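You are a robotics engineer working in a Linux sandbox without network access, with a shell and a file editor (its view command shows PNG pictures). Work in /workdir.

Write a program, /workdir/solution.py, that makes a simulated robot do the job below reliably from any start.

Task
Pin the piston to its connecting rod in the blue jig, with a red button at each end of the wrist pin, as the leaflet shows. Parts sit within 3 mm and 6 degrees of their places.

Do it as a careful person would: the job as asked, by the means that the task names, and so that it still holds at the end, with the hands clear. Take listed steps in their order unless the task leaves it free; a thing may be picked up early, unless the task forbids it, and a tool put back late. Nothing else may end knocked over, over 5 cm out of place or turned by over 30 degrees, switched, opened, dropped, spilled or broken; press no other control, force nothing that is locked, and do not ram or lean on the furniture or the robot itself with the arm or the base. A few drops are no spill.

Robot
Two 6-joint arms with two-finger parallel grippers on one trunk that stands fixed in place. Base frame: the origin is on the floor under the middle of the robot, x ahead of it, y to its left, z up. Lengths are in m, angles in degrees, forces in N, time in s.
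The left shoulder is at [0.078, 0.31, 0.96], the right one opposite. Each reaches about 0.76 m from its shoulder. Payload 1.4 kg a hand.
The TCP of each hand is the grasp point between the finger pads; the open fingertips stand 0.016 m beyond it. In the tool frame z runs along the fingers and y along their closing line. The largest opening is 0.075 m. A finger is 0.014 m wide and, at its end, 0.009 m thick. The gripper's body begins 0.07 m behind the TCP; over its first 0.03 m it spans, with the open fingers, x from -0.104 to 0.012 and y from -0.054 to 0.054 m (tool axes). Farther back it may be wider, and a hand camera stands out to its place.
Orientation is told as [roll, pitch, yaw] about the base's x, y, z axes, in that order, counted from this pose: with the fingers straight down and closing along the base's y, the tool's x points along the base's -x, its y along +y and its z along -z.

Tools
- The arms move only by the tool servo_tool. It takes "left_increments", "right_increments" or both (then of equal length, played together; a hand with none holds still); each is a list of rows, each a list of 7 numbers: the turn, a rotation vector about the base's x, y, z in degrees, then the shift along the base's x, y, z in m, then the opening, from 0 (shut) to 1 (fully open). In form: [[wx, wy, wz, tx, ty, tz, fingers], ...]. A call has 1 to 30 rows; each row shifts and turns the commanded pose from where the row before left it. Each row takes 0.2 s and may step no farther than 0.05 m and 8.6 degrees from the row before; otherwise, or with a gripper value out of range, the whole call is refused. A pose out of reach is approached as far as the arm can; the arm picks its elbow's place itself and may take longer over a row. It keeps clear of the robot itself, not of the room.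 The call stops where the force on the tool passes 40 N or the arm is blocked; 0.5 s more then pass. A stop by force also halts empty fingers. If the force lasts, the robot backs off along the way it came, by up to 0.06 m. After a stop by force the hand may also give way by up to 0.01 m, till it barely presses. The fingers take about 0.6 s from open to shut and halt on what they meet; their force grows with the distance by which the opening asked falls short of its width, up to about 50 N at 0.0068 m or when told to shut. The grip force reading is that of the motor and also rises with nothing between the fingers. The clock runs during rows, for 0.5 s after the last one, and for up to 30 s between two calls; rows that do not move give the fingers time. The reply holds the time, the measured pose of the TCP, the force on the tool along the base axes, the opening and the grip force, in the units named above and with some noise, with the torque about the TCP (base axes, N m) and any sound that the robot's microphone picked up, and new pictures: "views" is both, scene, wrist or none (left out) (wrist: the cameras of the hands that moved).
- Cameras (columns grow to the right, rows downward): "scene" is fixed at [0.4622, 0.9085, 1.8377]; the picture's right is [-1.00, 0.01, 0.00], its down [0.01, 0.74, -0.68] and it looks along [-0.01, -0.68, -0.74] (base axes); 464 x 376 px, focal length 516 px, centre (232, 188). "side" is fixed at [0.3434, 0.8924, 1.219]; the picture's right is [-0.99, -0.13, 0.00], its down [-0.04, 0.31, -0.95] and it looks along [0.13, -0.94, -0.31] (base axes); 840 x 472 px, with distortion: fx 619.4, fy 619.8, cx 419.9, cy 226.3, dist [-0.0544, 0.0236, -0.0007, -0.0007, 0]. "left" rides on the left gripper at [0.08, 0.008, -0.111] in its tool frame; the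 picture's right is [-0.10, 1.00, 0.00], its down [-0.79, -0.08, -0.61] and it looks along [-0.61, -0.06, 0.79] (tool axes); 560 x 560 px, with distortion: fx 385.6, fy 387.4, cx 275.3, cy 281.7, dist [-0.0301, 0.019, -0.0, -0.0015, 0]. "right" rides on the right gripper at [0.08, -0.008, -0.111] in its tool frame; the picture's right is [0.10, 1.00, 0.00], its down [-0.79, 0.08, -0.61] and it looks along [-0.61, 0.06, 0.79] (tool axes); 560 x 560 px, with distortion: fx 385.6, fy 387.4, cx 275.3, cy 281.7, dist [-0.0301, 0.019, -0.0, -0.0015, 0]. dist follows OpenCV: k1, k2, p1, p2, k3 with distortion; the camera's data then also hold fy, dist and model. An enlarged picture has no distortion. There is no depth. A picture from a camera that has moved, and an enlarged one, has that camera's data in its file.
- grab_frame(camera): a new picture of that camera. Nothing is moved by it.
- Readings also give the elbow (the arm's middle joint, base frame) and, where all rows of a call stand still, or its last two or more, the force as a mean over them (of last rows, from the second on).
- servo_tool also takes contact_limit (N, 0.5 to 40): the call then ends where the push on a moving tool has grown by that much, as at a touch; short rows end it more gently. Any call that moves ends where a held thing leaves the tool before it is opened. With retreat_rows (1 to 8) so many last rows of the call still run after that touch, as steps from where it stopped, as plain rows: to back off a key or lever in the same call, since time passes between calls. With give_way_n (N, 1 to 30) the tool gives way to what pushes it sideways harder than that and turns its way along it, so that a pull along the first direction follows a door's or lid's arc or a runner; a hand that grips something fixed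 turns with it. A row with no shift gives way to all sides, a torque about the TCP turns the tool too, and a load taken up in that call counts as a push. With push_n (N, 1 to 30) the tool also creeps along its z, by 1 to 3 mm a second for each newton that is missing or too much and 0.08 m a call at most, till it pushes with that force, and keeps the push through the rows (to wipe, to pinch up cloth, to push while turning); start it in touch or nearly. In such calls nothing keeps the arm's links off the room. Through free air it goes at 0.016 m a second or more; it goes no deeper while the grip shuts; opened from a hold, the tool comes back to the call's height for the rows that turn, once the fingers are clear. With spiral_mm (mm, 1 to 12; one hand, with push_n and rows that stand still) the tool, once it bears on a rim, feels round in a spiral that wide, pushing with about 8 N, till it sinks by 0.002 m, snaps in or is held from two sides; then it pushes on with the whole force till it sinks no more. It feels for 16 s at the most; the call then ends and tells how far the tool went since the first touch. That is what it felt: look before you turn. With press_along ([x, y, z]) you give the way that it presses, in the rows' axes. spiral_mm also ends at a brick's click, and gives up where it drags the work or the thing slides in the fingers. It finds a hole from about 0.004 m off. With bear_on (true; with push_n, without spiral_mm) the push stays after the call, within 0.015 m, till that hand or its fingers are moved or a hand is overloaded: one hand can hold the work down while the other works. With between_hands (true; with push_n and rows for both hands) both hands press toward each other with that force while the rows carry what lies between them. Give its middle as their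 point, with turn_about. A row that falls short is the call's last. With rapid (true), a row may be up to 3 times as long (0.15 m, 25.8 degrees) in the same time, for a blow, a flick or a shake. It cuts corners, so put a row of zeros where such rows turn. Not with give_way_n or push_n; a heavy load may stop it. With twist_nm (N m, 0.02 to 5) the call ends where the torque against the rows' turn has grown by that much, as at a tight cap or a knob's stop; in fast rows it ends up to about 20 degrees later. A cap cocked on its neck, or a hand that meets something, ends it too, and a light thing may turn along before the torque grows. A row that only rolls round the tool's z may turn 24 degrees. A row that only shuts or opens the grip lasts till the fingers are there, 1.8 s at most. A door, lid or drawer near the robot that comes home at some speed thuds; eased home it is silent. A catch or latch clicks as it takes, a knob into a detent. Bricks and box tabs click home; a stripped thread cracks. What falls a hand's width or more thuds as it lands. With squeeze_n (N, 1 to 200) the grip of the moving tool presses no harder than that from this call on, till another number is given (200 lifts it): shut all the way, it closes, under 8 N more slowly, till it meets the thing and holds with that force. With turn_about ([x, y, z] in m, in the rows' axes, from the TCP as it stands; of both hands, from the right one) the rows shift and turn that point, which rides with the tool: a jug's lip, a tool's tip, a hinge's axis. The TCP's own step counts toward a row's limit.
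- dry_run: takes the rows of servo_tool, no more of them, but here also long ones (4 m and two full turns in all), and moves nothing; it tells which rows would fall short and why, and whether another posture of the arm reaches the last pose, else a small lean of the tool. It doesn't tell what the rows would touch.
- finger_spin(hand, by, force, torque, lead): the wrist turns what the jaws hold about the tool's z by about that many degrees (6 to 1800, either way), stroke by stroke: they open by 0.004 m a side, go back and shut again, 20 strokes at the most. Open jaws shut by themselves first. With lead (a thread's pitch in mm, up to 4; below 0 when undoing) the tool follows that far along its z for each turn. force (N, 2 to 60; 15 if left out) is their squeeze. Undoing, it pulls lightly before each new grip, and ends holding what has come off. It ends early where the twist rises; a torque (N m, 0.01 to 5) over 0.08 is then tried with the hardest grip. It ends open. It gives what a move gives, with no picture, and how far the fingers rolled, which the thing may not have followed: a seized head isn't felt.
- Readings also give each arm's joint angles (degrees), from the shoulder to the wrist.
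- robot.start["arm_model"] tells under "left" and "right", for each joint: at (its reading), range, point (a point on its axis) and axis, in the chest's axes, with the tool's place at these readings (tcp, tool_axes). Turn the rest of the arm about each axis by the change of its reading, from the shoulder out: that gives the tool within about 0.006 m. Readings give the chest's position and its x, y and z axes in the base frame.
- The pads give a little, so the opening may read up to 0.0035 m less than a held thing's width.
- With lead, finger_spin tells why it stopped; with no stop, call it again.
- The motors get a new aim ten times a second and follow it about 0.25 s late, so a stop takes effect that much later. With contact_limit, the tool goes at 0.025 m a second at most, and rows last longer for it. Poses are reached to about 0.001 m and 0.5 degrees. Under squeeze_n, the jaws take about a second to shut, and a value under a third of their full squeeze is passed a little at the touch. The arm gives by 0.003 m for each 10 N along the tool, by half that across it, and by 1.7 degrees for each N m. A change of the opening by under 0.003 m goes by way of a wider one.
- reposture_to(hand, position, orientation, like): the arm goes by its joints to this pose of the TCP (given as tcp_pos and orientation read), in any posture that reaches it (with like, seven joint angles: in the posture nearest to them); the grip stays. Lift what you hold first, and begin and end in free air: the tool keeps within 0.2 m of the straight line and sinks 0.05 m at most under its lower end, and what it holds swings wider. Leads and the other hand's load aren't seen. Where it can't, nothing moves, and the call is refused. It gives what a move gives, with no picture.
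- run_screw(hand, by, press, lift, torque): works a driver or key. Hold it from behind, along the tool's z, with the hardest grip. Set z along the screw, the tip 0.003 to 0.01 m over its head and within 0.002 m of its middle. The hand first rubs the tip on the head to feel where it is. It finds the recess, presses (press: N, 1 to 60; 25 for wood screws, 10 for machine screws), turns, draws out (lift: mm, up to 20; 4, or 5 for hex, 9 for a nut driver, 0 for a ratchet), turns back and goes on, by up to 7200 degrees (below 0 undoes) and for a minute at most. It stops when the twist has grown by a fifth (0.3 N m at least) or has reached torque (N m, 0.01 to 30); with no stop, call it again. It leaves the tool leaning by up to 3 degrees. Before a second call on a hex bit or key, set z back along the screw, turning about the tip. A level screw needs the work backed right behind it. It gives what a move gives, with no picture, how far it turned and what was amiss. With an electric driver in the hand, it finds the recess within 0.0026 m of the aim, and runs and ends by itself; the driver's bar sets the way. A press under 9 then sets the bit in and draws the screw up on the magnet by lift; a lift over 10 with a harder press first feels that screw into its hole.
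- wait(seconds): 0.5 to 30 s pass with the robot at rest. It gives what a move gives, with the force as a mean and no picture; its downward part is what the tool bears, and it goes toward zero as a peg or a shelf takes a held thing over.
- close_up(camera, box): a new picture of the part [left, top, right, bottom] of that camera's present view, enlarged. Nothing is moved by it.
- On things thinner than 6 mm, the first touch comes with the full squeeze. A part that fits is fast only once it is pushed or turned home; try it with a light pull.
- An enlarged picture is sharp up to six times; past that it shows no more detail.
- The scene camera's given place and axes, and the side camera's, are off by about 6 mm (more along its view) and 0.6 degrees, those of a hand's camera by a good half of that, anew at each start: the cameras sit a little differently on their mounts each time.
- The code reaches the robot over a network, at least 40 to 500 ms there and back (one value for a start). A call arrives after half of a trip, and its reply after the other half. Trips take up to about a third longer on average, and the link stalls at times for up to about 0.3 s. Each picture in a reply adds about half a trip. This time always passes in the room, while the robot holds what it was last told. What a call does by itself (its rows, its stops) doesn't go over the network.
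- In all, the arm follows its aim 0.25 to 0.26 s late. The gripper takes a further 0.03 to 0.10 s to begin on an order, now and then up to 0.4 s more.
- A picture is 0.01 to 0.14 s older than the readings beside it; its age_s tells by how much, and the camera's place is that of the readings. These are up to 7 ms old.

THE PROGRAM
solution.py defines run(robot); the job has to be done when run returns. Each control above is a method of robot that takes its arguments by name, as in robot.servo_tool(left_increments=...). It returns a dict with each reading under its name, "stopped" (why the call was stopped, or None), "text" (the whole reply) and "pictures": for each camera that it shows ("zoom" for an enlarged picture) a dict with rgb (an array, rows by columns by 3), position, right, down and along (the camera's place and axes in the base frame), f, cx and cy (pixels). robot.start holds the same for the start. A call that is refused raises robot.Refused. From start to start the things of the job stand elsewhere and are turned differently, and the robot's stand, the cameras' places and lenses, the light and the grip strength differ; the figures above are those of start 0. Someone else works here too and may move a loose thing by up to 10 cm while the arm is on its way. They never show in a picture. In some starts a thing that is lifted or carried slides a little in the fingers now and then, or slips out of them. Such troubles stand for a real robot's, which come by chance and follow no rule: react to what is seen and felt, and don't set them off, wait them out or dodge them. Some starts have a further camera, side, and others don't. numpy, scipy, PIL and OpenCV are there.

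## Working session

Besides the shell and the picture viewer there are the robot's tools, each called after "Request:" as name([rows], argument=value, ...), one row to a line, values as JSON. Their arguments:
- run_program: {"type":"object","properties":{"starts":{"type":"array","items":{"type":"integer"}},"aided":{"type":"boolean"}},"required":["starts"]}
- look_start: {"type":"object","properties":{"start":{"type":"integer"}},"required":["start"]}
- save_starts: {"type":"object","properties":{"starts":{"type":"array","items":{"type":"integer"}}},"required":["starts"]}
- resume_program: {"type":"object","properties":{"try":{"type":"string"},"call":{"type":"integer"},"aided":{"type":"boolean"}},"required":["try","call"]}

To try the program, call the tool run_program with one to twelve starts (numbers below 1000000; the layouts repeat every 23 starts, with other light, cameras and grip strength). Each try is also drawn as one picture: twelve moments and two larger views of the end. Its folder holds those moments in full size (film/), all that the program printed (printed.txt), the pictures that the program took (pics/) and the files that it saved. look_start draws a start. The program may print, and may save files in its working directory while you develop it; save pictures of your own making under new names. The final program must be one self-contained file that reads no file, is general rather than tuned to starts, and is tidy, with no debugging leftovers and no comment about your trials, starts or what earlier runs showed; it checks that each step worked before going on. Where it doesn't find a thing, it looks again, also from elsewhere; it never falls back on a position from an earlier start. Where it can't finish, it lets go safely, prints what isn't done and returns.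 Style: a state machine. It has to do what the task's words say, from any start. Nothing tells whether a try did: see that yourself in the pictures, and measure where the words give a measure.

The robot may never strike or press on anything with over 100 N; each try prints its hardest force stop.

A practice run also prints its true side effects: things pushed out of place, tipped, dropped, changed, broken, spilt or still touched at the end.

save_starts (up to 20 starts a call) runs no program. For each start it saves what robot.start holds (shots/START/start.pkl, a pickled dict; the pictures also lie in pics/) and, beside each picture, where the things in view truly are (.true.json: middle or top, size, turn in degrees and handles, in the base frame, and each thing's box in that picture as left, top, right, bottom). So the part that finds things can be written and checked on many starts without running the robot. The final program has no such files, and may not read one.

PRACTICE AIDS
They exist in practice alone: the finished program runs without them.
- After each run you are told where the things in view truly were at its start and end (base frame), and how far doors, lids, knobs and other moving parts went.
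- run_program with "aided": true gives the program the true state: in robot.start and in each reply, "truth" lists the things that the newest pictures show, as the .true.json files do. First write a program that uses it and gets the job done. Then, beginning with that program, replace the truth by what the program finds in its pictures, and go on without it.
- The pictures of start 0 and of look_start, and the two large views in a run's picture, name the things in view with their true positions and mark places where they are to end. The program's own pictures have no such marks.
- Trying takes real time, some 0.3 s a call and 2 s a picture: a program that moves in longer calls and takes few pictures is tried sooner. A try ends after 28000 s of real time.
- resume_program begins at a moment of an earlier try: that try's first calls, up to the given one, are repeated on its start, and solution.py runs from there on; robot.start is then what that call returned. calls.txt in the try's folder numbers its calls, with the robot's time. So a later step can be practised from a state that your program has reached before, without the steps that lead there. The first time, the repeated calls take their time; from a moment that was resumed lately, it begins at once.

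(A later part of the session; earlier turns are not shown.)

```bash
cd /workdir && cat src/45_arm.py src/60_plan.py src/20_shapes.py
```

```text
# ---------------------------------------------------------------- an arm

PLAY = np.radians([0.18, 0.95, 0.49, 0.5, 0.36, 0.28])  # how far the aim has to lead a joint to overcome its friction
SHAKE = np.outer(np.linspace(2.3, 0.85, 12) * (-1) ** np.arange(12), PLAY * [1, 1, -1, -1, 1, 1])  # dies away in the middle of that play
LEVERS = np.array([0.55, 0.55, 0.55, 0.4, 0.35, 0.33])  # roughly how far the hand goes for each radian
STIFFNESS = np.array([80, 80, 80, 10, 10, 10.0])  # N m per radian
SLACK = spread(1.3, 0.2)
FULL_OPENING = 75.0


def tool(p, course, lean):
    """A hand's pose: fingers down, then leaned (below 0: pointing ahead) and turned to a course."""
    return pose(p, turn(Z, course) @ turn(Y, lean) @ np.diag([-1.0, 1, -1]))


def camera_pose(picture):
    return pose(picture['position'], square_up(np.c_[picture['right'], picture['down'], picture['along']]))


def string(a, b, radius, count):
    return np.c_[np.linspace(a, b, count), np.full(count, radius)]


@functools.lru_cache(maxsize=32)
def hand_balls(width):
    """Points and balls on the gripper, its camera and the wrist, in the tool frame."""
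    h, balls = width / 2, []
    for z in (16, 11, 5.7, -1, -9, -18, -27, -36, -46, -54, -61):
        back, inner, outer = (np.interp(z, (-61, -46, 5.7, 16), row) for row in ((-98, -94, -33, -9), (2, 2, 0.5, 0), (26, 26, 9, 9)))
        balls += [(x, g * (h + y), z, 0) for g in (1, -1) for y in (inner, outer) for x in np.linspace(back, 6.5, 2 + int(-back / 16))]
    balls += [(x, y, -62, 7) for x in np.linspace(-92, 4, 7) for y in np.linspace(-h - 16, h + 16, 5)]
    balls += [(x, y, -85, 16) for x in np.linspace(-90, -2, 5) for y in (-40, 0, 40)]
    return np.vstack([balls, string((20, 0, -118), (70, 0, -118), 7, 5), string((88, -8, -118), (88, 8, -118), 12, 2),
                      string((-44, 0, -120), (-44, 0, -185), 34, 3)]) * MM


class Arm:
    """One arm: where its hand truly is, and how to move it despite its soft, sticky joints."""

    def __init__(self, robot, belief, side):
        self.robot, self.belief, self.side, self.chain = robot, belief, side, Chain(robot.start, side)
        self.base = Node(pose())
        self.joints = Joints(self.chain, self.base)
        self.hand = Node(pose(), None, self.joints)
        attitude = Rotation.from_euler('xyz', robot.start[side + '_orientation'], degrees=True).as_matrix()
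        reading = pose(robot.start[side + '_tcp_pos'], attitude @ tool((0, 0, 0), 0, 0)[:3, :3])
        self.camera = Node(inv(reading) @ camera_pose(robot.start['pictures'][side]), None, self.hand)
        belief.reset(self.base, spread(2.5, 0.2))
        belief.reset(self.joints, np.diag(np.radians([0.7, 1.2, 1.8, 2, 1.8, 2]) ** 2))
        belief.reset(self.hand, SLACK)
        belief.reset(self.camera, spread(3, 0.45))
        self.held, self.bearing, self.tint = None, False, None
        self.read(robot.start)
        self.aim, self.bias, self.opening = self.q, np.zeros(6), FULL_OPENING

    @property
    def q(self):
        return self.joints.q

    @property
    def touching(self):
        return abs(self.force[2] + (self.held.kind.weight if self.bearing else 0)) > 2.8 or np.linalg.norm(self.force[:2]) > 12

    def read(self, reply):
        q = np.radians(reply[self.side + '_joint angles'])[self.chain.live]
        keep = np.exp(-abs(q - self.q).sum() / 0.5)
        self.joints.q, self.width = q, reply[self.side + '_width'] / MM
        self.force = np.array(reply[self.side + '_contact_force'])
        self.leaning = any(self.side in line and 'leant' in line for line in reply.get('text', '').splitlines())
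        self.hand.shape = hand_shape(round(2 * self.width) / 2)
        self.hand.value = moved(pose(), keep * gap(pose(), self.hand.value))
        load = 1 + self.held.kind.weight / 2 if self.held else 1
        self.belief.loosen(self.hand, (1 - keep ** 2) * load * SLACK + spread(0.2, 0.03), keep)
        self.belief.loosen(self.joints, (1 - keep ** 2) * np.radians(0.06) ** 2 * np.eye(6))
        self.belief.loosen(self.camera, spread(0.03, 0.005))
        if self.held:
            self.belief.loosen(self.held, (1 - keep ** 2) * hinged(spread([2, 0.1, 2], [0.4, 2, 0.4]), self.held.value[:3, 3]))

    def solve(self, T):
        """The joint readings that put the hand at T, and their margin (degrees)."""
        q, margin = self.chain.inverse(inv(self.base.T) @ T @ inv(self.hand.value))
        return q - self.joints.value, margin

    def pose_at(self, q):
        return self.base.T @ self.chain.forward(q + self.joints.value)[0] @ self.hand.value

    def link_balls(self, q):
        points = apply(self.base.T, self.chain.forward(q + self.joints.value)[1])
        return np.vstack([string(points[1], points[2], 0.05, 5)[1:], string(points[2], points[3], 0.045, 6), string(points[3], points[4], 0.042, 3)])

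    def balls(self, q, width=None):
        balls = hand_balls(round(self.width if width is None else width))
        return np.vstack([np.c_[apply(self.pose_at(q), balls[:, :3]), balls[:, 3]], self.link_balls(q)])

    def give(self, q, force, point):
        """How far the aim has to lead the joints to exert a force at a point of the tool frame."""
        T, points, axes = self.chain.forward(q + self.joints.value)
        return np.cross(axes, apply(T, point) - points) @ force / STIFFNESS

    def lead(self, q):
        """The lead at which the joints would rest at q without friction."""
        if not self.bearing:
            return self.bias
        return self.bias + self.give(q, self.held.kind.weight * Z, apply(self.held.value, self.held.kind.balance))

    def drive(self, aims, opening=None):
        self.opening = self.opening if opening is None else opening
        aims = np.clip(aims, *(self.chain.limits + np.radians([0.5, -0.5])).T)
        poses, rows = [self.chain.forward(q)[0] for q in (self.aim, *aims)], []
        for step in map(gap, poses, poses[1:]):
            parts = 1 + int(max(np.linalg.norm(step[:3]) / 0.048, np.linalg.norm(step[3:]) / 0.145))
            rows += [[*np.degrees(step[3:] / parts).tolist(), *(step[:3] / parts).tolist(), float(self.opening / FULL_OPENING)]] * parts
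        for last in range(len(rows) % 30 or 30, len(rows) + 1, 30):
            reply = self.robot.servo_tool(**{self.side + '_increments': rows[max(last - 30, 0):last]}, give_way_n=30)
            self.read(reply)
            if reply['stopped'] or 'out of reach' in reply['text']:
                self.aim = self.q + (self.bias if reply['stopped'] else self.lead(self.q))
                raise Setback(f"the {self.side} arm was stopped: {reply['stopped'] or 'out of reach'}")
        self.aim = aims[-1]

    def follow(self, stations, pace=30.0, opening=None, force=None, point=(0, 0, 0)):
        """Go smoothly through joint positions at up to pace mm a row, and shake off the joints' friction at the end.

        With a force the hand is expected to touch something, and presses on it at a point of the tool frame."""
        stations = np.array([self.q, *stations])
        marks = np.r_[0, np.cumsum(np.linalg.norm(np.diff(stations, axis=0) * LEVERS, axis=1) + 1e-9)]
        part = np.linspace(0, 1, 3 + int(1.5 * marks[-1] / (pace * MM)))
        path = np.stack([np.interp(marks[-1] * part ** 2 * (3 - 2 * part), marks, joint) for joint in stations.T], 1)
        push = 0 if force is None else self.give(path[-1], np.asarray(force, float), point)
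        way, aims = np.zeros(6), []
        for last, q in zip(path, path[1:]):
            way = np.clip(way + (q - last) / np.radians(0.3), -1, 1)
            aims.append(q + self.lead(q) + way * PLAY)
        rest = path[-1] + self.lead(path[-1]) + push
        self.drive([*aims, *(rest + SHAKE), rest], opening)
        miss = path[-1] - self.q
        if self.leaning or force is None and self.touching and np.linalg.norm(miss * LEVERS) > 0.025:
            self.drive(aims[len(aims) // 2:][::-1])
            raise Setback(f'the {self.side} arm has met something')
        if force is None and not self.touching:
            excess = self.bias + 0.8 * miss
            self.bias = np.clip(excess, -0.008, 0.008)
            self.aim = self.aim - (excess - self.bias)

    def nudge(self, T, force=None, point=(0, 0, 0)):
        """A short, exact move of the hand to T."""
        q, margin = self.solve(T)
        if margin < 0:
            raise Setback(f'the {self.side} arm cannot reach its aim')
        self.follow([q], 8, force=force, point=point)

    def press(self, force, point=(0, 0, 0)):
        """Exert a force from where the hand stands."""
        self.follow([self.q], force=force, point=point)

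    def set_fingers(self, width):
        """Work the fingers while the arm stays as it is."""
        self.drive([self.q + self.lead(self.q) + 0.03 * (-1) ** k * PLAY for k in range(8)], width)


# ---------------------------------------------------------------- grips and routes

class Grip:
    """The hand's pose in a thing's frame, and the thing's width between the fingers (mm)."""

    def __init__(self, T, width, cost=0.0):
        self.T, self.width, self.cost = T, width, cost
        self.opening = min(round(width + 16), FULL_OPENING)


def pinch(contact, closing, pointing, depth, width, cost):
    """The grip whose fingertips reach depth beyond a point midway between the pads."""
    return Grip(pose((contact + (depth - 16) * pointing) * MM, np.c_[np.cross(closing, pointing), closing, pointing]), width, cost)


def fan(contact, closing, depth, width, slants, cost=0.0):
    """Grips from above, slanted about the closing line, with the hand either way round."""
    return [pinch(np.array(contact), g * closing, turn(closing, a) @ -Z, depth, width, cost + (a / 60) ** 2) for a in slants for g in (1, -1)]


def plug_grips(lowest):
    """Grips on a round part that leave it free below the level lowest."""
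    grips = []
    for a in (0, 15, 25, 35, 45, 55, 65, 75, 90):
        s, c = np.sin(np.radians(a)), np.cos(np.radians(a))
        depth = np.clip(7 * c / max(s, 0.1), 6, 12)
        grips += fan((0, 0, lowest + depth * c + 7 * s), Y, depth, 23.3, [a])
    return grips


def slants(most):
    return np.arange(-most, most + 1, 10)


def encloses(kind, grip):
    """Whether the hand fits round the thing."""
    balls = hand_balls(round(grip.width + 5))
    return (kind.shape.distance(apply(grip.T, balls[:, :3])) > balls[:, 3] - 0.5 * MM).all()


GRIPS = {BUTTON: plug_grips(-1.5), PIN: plug_grips(11),
         PISTON: fan((-9.5, 0, 26), X, 12, 57.4, slants(60)) + fan((2, 0, 43), Y, 7, 38.2, range(-40, 71, 10), 2),
         ROD: fan((90, 0, 2), Y, 8, 24.7, slants(50)) + fan((70, 0, 2), Y, 8, 23, slants(50), 2)
         + fan((149.2, -42, 4.5), X, 7, 49.6, range(0, 61, 10), 3) + fan((149.2, 42, 4.5), X, 7, 49.6, range(0, -61, -10), 3)}
LYING = [(turn(Y, 90), yaws(180, 30), 4)]
PARKING = {BUTTON: [(FLAT, [0], 0), (turn(Y, 15), yaws(360, 45), 2)] + LYING, PIN: [(FLAT, [0], 0)] + LYING,
           PISTON: [(turn(X, roll), yaws(360, 30), roll > 0) for roll in (0, 65, 90, 115)], ROD: [(FLAT, yaws(360, 20), 0)]}
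HOVER = 0.05


def nearest(kind, T, goal):
    """The pose that looks the same as goal and is turned least from T."""
    if len(kind.twins) > 2:
        return pose(goal[:3, 3], swing(T[:3, 2], np.sign(T[:3, 2] @ goal[:3, 2]) * goal[:3, 2]) @ T[:3, :3])
    return max(goal @ kind.twins, key=lambda twin: np.trace(twin.T[:3, :3] @ T[:3, :3]))


def backed(T, distance):
    """A hand's pose drawn back and up."""
    return moved(T, distance * unit(Z - T[:3, 2]))


def overlap(balls, others):
    """The least distance between two sets of balls."""
    return (cdist(balls[:, :3], others[:, :3]) - balls[:, 3:] - others[:, 3]).min()


class Planner:
    """Chooses grips, places to change grip, places to look from and ways between them."""

    def __init__(self, world):
        self.world = world

    def clearance(self, balls, skip=()):
        """How far the balls stay from the table and from what stands on it."""
        points, radii = balls[:, :3], balls[:, 3]
        least = (np.minimum(points[:, 2] - TABLE + 0.002, self.world.ground.distance(points)) - radii).min()
        for thing in self.world.things:
            near = np.linalg.norm(points - apply(thing.T, thing.shape.middle), axis=1) - radii < thing.shape.radius + min(least, 0.04)
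            if near.any() and thing not in skip:
                least = min(least, (thing.distance(points[near]) - radii[near]).min())
        return least

    def bulk(self, arm, q):
        """Balls on the arm and on what it holds."""
        if arm.held is None:
            return arm.balls(q)
        corners = arm.held.shape.corners
        corners = apply(arm.pose_at(q) @ arm.held.value, corners[::1 + len(corners) // 70])
        return np.vstack([np.c_[corners, np.zeros(len(corners))], arm.balls(q)])

    # ------------------------------------------------------------ from grip to grip

    def parking(self, thing):
        """Poses on bare table in which the thing could be put down, with their costs."""
        kind, ground = thing.kind, self.world.ground
        free = ground.bare & ground.open & ~ground.footprints([t for t in self.world.things if t is not thing])
        room = ndimage.distance_transform_edt(np.pad(free, 1))[1:-1, 1:-1] * CELL
        cells, spots = lattice(*REGION, CELL, TABLE), []
        ease = np.minimum(room.ravel() - min(kind.shape.radius, 0.06), 0.06) - 0.1 * abs(cells[:, 0] - 0.42) - 0.03 * abs(cells[:, 1])
        ease[(room.ravel() < min(kind.shape.radius, 0.045) + 0.02) | (cells[:, 0] > 0.66)] = -np.inf
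        while len(spots) < 14 and ease.max() > -np.inf:
            spots.append(cells[ease.argmax()])
            ease[np.linalg.norm(cells - spots[-1], axis=1) < 0.07] = -np.inf
        stops, corners = [], kind.shape.corners[::1 + len(kind.shape.corners) // 60]
        for spot, (rest, turns, cost) in itertools.product(spots, PARKING[kind]):
            for yaw in turns:
                R = turn(Z, yaw) @ rest
                T = pose(spot - R @ kind.shape.middle * [1, 1, 0] + kind.height(R) * Z, R)
                margin = ground.read(room, apply(T, corners)).min()
                if margin > 0.018:
                    stops.append((T, cost + 60 * max(0.05 - margin, 0)))
        return stops

    def cramp(self, arm, thing, T, width, shifts):
        """The cost of having the hand at T and at some shifts from it, for want of room."""
        q, margins = arm.solve(np.array([backed(T, HOVER), backed(T, 0.02)] + [moved(T, shift) for shift in shifts]))
        if margins.min() < 2:
            return np.inf
        least = min(self.clearance(arm.balls(joints, width), [thing]) - spare for joints, spare in zip(q, [0.008, 0.003] + [0] * len(shifts)))
        return np.inf if least < -0.002 else 6 * ramp(least, 0.008, -0.002) ** 2

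    def route(self, thing, goal, entry, shunned=()):
        """The easiest legs (arm, grip, pose taken at, pose left at) that bring a thing to its goal.

        It comes in from the shift entry. If an arm holds it, the first leg keeps that grip."""
        arms, kind, grips = self.world.arms, thing.kind, [grip for grip in GRIPS[thing.kind] if encloses(thing.kind, grip)]
        holder = next((arm for arm in arms if arm.held is thing), None)
        if holder:
            grips.append(Grip(inv(thing.value), holder.width))
        poses, fees = (np.array(column) for column in zip((thing.T, 0), (goal, 0), *self.parking(thing)))
        hands = kind.twins @ np.array([grip.T for grip in grips])[:, None]
        margins = np.array([[arm.solve(T @ hands)[1] for arm in arms] for T in poses])
        slope = (poses[:, None, None, 2] * hands[..., 2]).sum(-1)
        costs = 4 * ramp(margins, 20, 3) ** 2 + np.array([grip.cost for grip in grips])[:, None] + fees[:, None, None, None]
        costs[(margins < 3) | (slope[:, None] > -0.3)] = np.inf
        checked = np.zeros(costs.shape, bool)
        if holder:
            costs[:, :, -1] += np.where(np.array(arms) == holder, 0, np.inf)[:, None]
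            costs[0], checked[0] = np.inf, True
            costs[0, arms.index(holder), -1, 0] = 0
        for arm, T in shunned:
            costs[0, arms.index(arm)] += 4 * (np.abs(thing.T @ hands - T).max((2, 3)) < 0.2)
        best = costs.min(3).reshape(len(poses), -1)
        for _ in range(3000):
            legs = self.cheapest(best, bool(holder))
            visits = [(stop, *divmod(hold, len(grips))) for start, end, hold in legs for stop in (start, end)]
            visits = [(*visit, costs[visit].argmin()) for visit in visits]
            fresh = [visit for visit in visits if not checked[visit]]
            if not fresh:
                return [(arms[a], grips[g], poses[i] @ kind.twins[k], poses[j] @ kind.twins[m])
                        for (i, a, g, k), (j, _, _, m) in zip(visits[::2], visits[1::2])]
            for visit in fresh:
                stop, a, g, k = visit
                width, shifts = (grips[g].width + 10, [entry, 0 * Z]) if stop == 1 else (grips[g].opening, [0 * Z])
                costs[visit] += self.cramp(arms[a], thing, poses[stop] @ hands[g, k], width, shifts)
                checked[visit], best[stop, a * len(grips) + g] = True, costs[stop, a, g].min()
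        raise Setback(f'no way was found to bring the {kind.name} to its place')

    @staticmethod
    def cheapest(costs, held):
        """Legs (from stop, to stop, hold) from stop 0 to stop 1, given the cost of each hold at each stop."""
        reached, history, totals = np.r_[0, np.full(len(costs) - 1, np.inf)], [], []
        for _ in range(5):
            taking = reached[:, None] + costs
            leaving = taking.min(0) + costs + 6
            history.append((taking, leaving))
            reached = leaving.min(1)
            totals.append(reached[1])
            reached[:2] = np.inf
            if min(totals) < reached.min(initial=np.inf) + 6:
                break
        if min(totals) == np.inf:
            raise Setback('no grip that is within reach leads to the jig')
        legs, end = [], 1
        for taking, leaving in history[np.argmin(totals)::-1]:
            hold = leaving[end].argmin()
            legs.insert(0, (taking[:, hold].argmin(), end, hold))
            end = legs[0][0]
        return legs

    # ------------------------------------------------------------ from place to place

    def way(self, arm, goal):
        """Joint positions that lead to goal, and by how much they fall short of the room wanted."""
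        other, ends, options = self.world.other(arm), np.array([arm.q, goal]), [[goal]]
        poses = [arm.pose_at(q) for q in ends]
        tucked = arm.solve(stance(arm, *REST))[0] * [0, 1, 1, 1, 1, 0]
        for rise in (0.03, 0.07, 0.12, 0.18):
            top = max(T[2, 3] for T in poses) + rise - 0.03
            raised, margins = arm.solve(np.array([moved(T, np.clip(top - T[2, 3], rise / 2, 0.16) * Z) for T in poses]))
            first, last = np.where(margins[:, None] > 2, raised, ends)
            options += [[first, last, goal], [first, *(tucked + q * [1, 0, 0, 0, 0, 0] for q in ends), last, goal]]
        blocker, outcomes = self.bulk(other, other.q), []

        def room(q):
            balls = self.bulk(arm, q)
            return min(self.clearance(balls, [arm.held]), overlap(balls, blocker) - 0.035)

        spare = np.array([room(arm.q), max(room(goal), 0)])
        for stations in sorted(options, key=len):
            stations, lack = np.array([arm.q, *stations]), 0.005 * (len(stations) > 3)
            path = np.vstack([np.linspace(a, b, 2 + int(abs(b - a).max() / 0.06))[1:] for a, b in zip(stations, stations[1:])])
            for q in path:
                wanted = min(0.028, *(spare - 0.003 + 0.06 * abs(q - ends).max(1)))
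                lack = max(lack, wanted - room(q))
                if lack > min([0.05] + [o[1] for o in outcomes]):
                    break
            outcomes.append((list(stations[1:]), lack))
            if lack <= 0.001 + 0.004 * (len(stations) > 4):
                break
        return min(outcomes, key=lambda outcome: outcome[1])

    def lookout(self, arm, points, busy=(), shunned=()):
        """Joint positions from which the arm's camera sees the points well, beside the other arm's busy positions."""
        other, focus = self.world.other(arm), points.mean(0)
        blockers = [self.bulk(other, q) for q in busy or [other.q]]
        screens = [Node(pose(), Balls(other.balls(q)[-62:])) for q in busy] + [Node(other.pose_at(q), other.hand.shape) for q in busy]
        screens += [thing for thing in self.world.things if thing is not other.held]
        spots = np.array(list(itertools.product(yaws(360, 15), (22, 32, 44, 58), (0.24, 0.29, 0.36, 0.45))))
        sights = np.array([turn(Z, course) @ turn(Y, dip) @ X for course, dip, _ in spots])
        poses = np.array([tool((0, 0, 0), course, dip - 70) for course, dip, _ in spots])
        eyes = focus - sights * spots[:, 2:]
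        poses[:, :3, 3] = eyes - poses[:, :3, :3] @ arm.camera.value[:3, 3]
        joints, margins = arm.solve(poses)
        costs = 4 * spots[:, 2] + spots[:, 1] / 80 + ramp(margins, 15, 4) + 0.15 * abs(joints - arm.q).max(1) + np.where(margins < 4, np.inf, 0)
        for eye in [apply(other.pose_at(q), other.camera.value[:3, 3]) for q in busy[-1:]] + list(shunned):
            costs += 2.5 * (sights @ unit(focus - eye)) ** 2
        best, choice = np.inf, None
        for i in np.argsort(costs):
            if costs[i] >= best:
                break
            balls = arm.balls(joints[i], FULL_OPENING)
            if self.clearance(balls) > 0.03 and min(overlap(balls, blocker) for blocker in blockers) > 0.09:
                line = np.linspace(eyes[i], focus, 12)[:-2]
                hidden = np.any([screen.hides(points, eyes[i], 0.0) for screen in screens], 0).mean()
                cost = costs[i] + 3 * hidden + 3 * (self.world.ground.distance(line).min() < 0.005)
                if cost < best:
                    best, choice = cost, joints[i]
        return choice


# ---------------------------------------------------------------- the things (mm)

def piston_shape():
    """Origin on the pin's bore; x from crown to skirt, z along the bore."""
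    s = Shape().lathe([(50.2, -38.2), (51, -37.4), (51, -18.6)], axis=0, n=72)
    for x in (-33.6, -32.2, -29.1, -27.7, -24.9, -21.0):
        s.line(ring(circle(51, 72), x, 0), ring(circle(1, 72), 0, 0))
    boss = [(-18.6, -19.1), (13.3, -19.1), (19.2, -13.2), (19.2, 13.2), (13.3, 19.1), (-18.6, 19.1)]
    for g in (1, -1):
        s.prism(boss, g * 13.1, g * 49.8)
        s.line(ring(circle(12.2), g * 49.8), g * Z).line(ring(circle(12.2), g * 13.1), -g * Z)
        outer, inner = (g * circle(r, 17, span=(-39.8, 39.8)) for r in (51, 46.4))
        s.prism(np.vstack([outer, inner[::-1]]), -18.6, 20.9, axis=0, solid=False)
        for k in range(0, 16, 4):
            s.prism([*outer[k:k + 5:2], 1.003 * inner[k + 4], 1.003 * inner[k]], -18.6, 20.9, axis=0, edges=False)
        arc = g * circle(51, 13, span=(-28, 28))
        patch = np.vstack([ring(arc, -14.1, 0), ring(arc[::-1], 17, 0)])
        s.line(patch, unit(patch * [0, 1, 1]))
        for h in (1, -1):
            s.box(-18.6, 12.8, h * 19.1, h * 40, g * 26.4, g * 30.9)
    return s.done()


def rod_shape():
    """Origin in the middle of the small end; x towards the big end, z along the bores."""
    s = Shape().lathe([(15.9, -12), (17.2, -10.7), (17.2, 10.7), (15.9, 12)])
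    side = np.vstack([circle(37, 12, span=(0, 55)), [(21, 44), (-21, 44)], circle(37, 12, span=(125, 180))])
    s.prism(np.vstack([side[:-1], -side[:-1]]) + [145.4, 0], -12, 12, solid=False)
    s.lathe([(37, -12), (37, 12)], centre=(145.4, 0), n=24, edges=False).box(124.4, 166.4, -44, 44, -12, 12, edges=False)
    flank = np.array([(12, 9), (100.3, 12.8), (118, 24.9)])
    s.prism(np.vstack([flank, flank[::-1] * [1, -1]]), -7.3, 7.3, solid=False)
    for part in (flank[:2], flank[1:]):
        s.prism(np.vstack([part, part[::-1] * [1, -1]]), -7.3, 7.3, edges=False)
    for g in (1, -1):
        for outline in (circle(12.2), circle(13.6), circle(28.1, 64, (145.4, 0))):
            s.line(ring(outline, g * 12), g * Z)
        s.line(ring([(26, -5.3), (98, -8.6), (98, 8.6), (26, 5.3)], g * 7.3), g * Z)
        s.lathe([(6, 166.4), (6, 174)], centre=(g * 36, 0), axis=0, n=6, edges=False)
    return s.done()


def plug_shape(radius, half, chamfer, hole):
    s = Shape().lathe([(radius - chamfer, -half), (radius, chamfer - half), (radius, half - chamfer), (radius - chamfer, half)])
    return s.line(ring(circle(hole), half), Z).line(ring(circle(hole), -half), -Z).done()


def add_seat(s, top):
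    """The pads and V-blocks on which the piston lies."""
    s.box(-19.3, 23.6, -20.7, 20.7, top, top + 2.8).box(-38, -19.8, -14.9, 14.9, top, top + 1.5)
    for g in (1, -1):
        s.prism([(g * 21.2, top), (g * 53.4, top), (g * 53.4, top + 30.1), (g * 50.6, top + 30.1)], -37.6, -20.1, axis=0)
    return s


def jig_shape():
    """Origin under the peg; x towards the platform for the big end."""
    s = add_seat(Shape().box(-59.3, 233.4, -61.3, 61.3, 0, 12.2, 1.5), 12.2)
    s.box(-49.5, -38.7, -29.5, 29.5, 12.2, 34.5, 1.5).box(117.6, 226.5, -51.4, 51.4, 12.2, 51.4, 1)
    for g in (1, -1):
        s.box(117.6, 226.5, g * 47.6, g * 51.3, 51.4, 57)
    s.lathe([(1.95, 15), (1.95, 23.1), (1.15, 23.9)], n=16)
    return s.line(ring(rectangle(127, 217.3, 21.5, 39.8), -51.4, 1), -Y).done()


def cradle_shape():
    return add_seat(Shape().box(-49.2, 34.4, -57.2, 57.2, 0, 7.6, 1.5), 7.6).done()


def strip_shape():
    s = Shape().box(-68.6, 68.6, -20.9, 20.9, 0, 7.6, 1.5).lathe([(6.5, 7.6), (6.5, 21), (4.2, 22.7)], n=24)
    for x in (-47.8, 47.8):
        s.lathe([(1.9, 7.6), (1.9, 15), (1, 16)], centre=(x, 0), n=12)
    return s.done()


FINGER = np.array([(15, -4.7, 7.1, -0.25, 2.65), (-11.4, -28.8, 7.2, 0.8, 7.3), (-28, -42.2, 7.3, 1.5, 14.2),
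                   (-45, -72, 8, 2, 26), (-61, -94, 8, 2, 26)])  # z, from x, to x, inner and outer face


@functools.lru_cache(maxsize=32)
def hand_shape(width):
    """The gripper in its tool frame; only the outline of the fingers' ends is matched."""
    s, h = Shape(skin=-1.5), width / 2
    for g in (1, -1):
        rings = [ring(rectangle(x0, x1, g * (h + inner), g * (h + outer)), z) for z, x0, x1, inner, outer in FINGER]
        s.loft(rings[:3], solid=False)
        for k in range(len(rings) - 1):
            s.loft(rings[k:k + 2], edges=False)
    s.edge_list = [E[E[:, :2, 2].max(1) > FINGER[2, 0] * MM + 1e-6] for E in s.edge_list]
    s.box(-98, 10, -h - 22, h + 22, -70, -55, edges=False).box(-104, 12, -54, 54, -100, -70, edges=False).done()
    s.crease[:] = False
    return s
```

```bash
cd /workdir && cat dev/mk.sh; ls dev; cat dev/99_dev.py 2>/dev/null || true
```

```text
#!/bin/bash
# mk.sh 'json options'  -> dev build;  mk.sh final -> clean build
cd /workdir
if [ "$1" = final ]; then cat src/[0-9]*.py > solution.py; else cat src/[0-9]*.py dev/wrap.py > solution.py; echo "${1:-{\}}" > dev/opt.json; fi
python3 -m py_compile solution.py && echo built $(wc -l < solution.py) $(cat dev/opt.json)
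a1.py
a2.py
base.py
big_100.pkl
big_101.pkl
big_102.pkl
big_103.pkl
big_92.pkl
big_93.pkl
big_94.pkl
big_95.pkl
big_96.pkl
big_97.pkl
big_98.pkl
big_99.pkl
cal_100.pkl
cal_101.pkl
cal_102.pkl
cal_103.pkl
cal_92.pkl
cal_93.pkl
cal_94.pkl
cal_95.pkl
cal_96.pkl
cal_97.pkl
cal_98.pkl
cal_99.pkl
calib.pkl
det_92.pkl
det_93.pkl
det_94.pkl
dims.json
e1.py
e10.py
e11.py
e12.py
e2.py
e3.py
e4.py
e5.py
e6.py
e7.py
e8.py
e9.py
ed.py
fd.py
hands.pkl
items_button.pkl
items_jig.pkl
items_jig2.pkl
items_pin.pkl
items_piston.pkl
items_piston2.pkl
items_rod.pkl
jump.py
keep.pkl
kin.py
lg.sh
look.py
mk.sh
off.py
old_fit.py
opt.json
plot.py
pm.py
q1.py
s1.py
s2.py
sc1.py
sheet.py
start0_model.pkl
sv
t1.py
t10.py
t11.py
t12.py
t13.py
t14.py
t15.py
t16.py
t17.py
t18.py
t19.py
t2.py
t20.py
t21.py
t3.py
t4.py
t5.py
t6.py
t7.py
t8.py
t9.py
tr.py
true_100.pkl
true_101.pkl
true_102.pkl
true_92.pkl
true_93.pkl
true_94.pkl
true_95.pkl
true_96.pkl
true_97.pkl
true_98.pkl
true_99.pkl
u1.py
u10.py
u11.py
u12.py
u13.py
u14.py
u15.py
u2.py
u3.py
u4.py
u5.py
u6.py
u7.py
u8.py
u9.py
v.py
vt.py
w1.py
w2.py
w3.py
w4.py
world_100.pkl
world_101.pkl
world_102.pkl
world_103.pkl
world_104.pkl
world_105.pkl
world_106.pkl
world_107.pkl
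world_108.pkl
world_109.pkl
world_110.pkl
world_111.pkl
world_112.pkl
world_113.pkl
world_114.pkl
world_92.pkl
world_93.pkl
world_94.pkl
world_95.pkl
world_96.pkl
world_97.pkl
world_98.pkl
world_99.pkl
wrap.py
```

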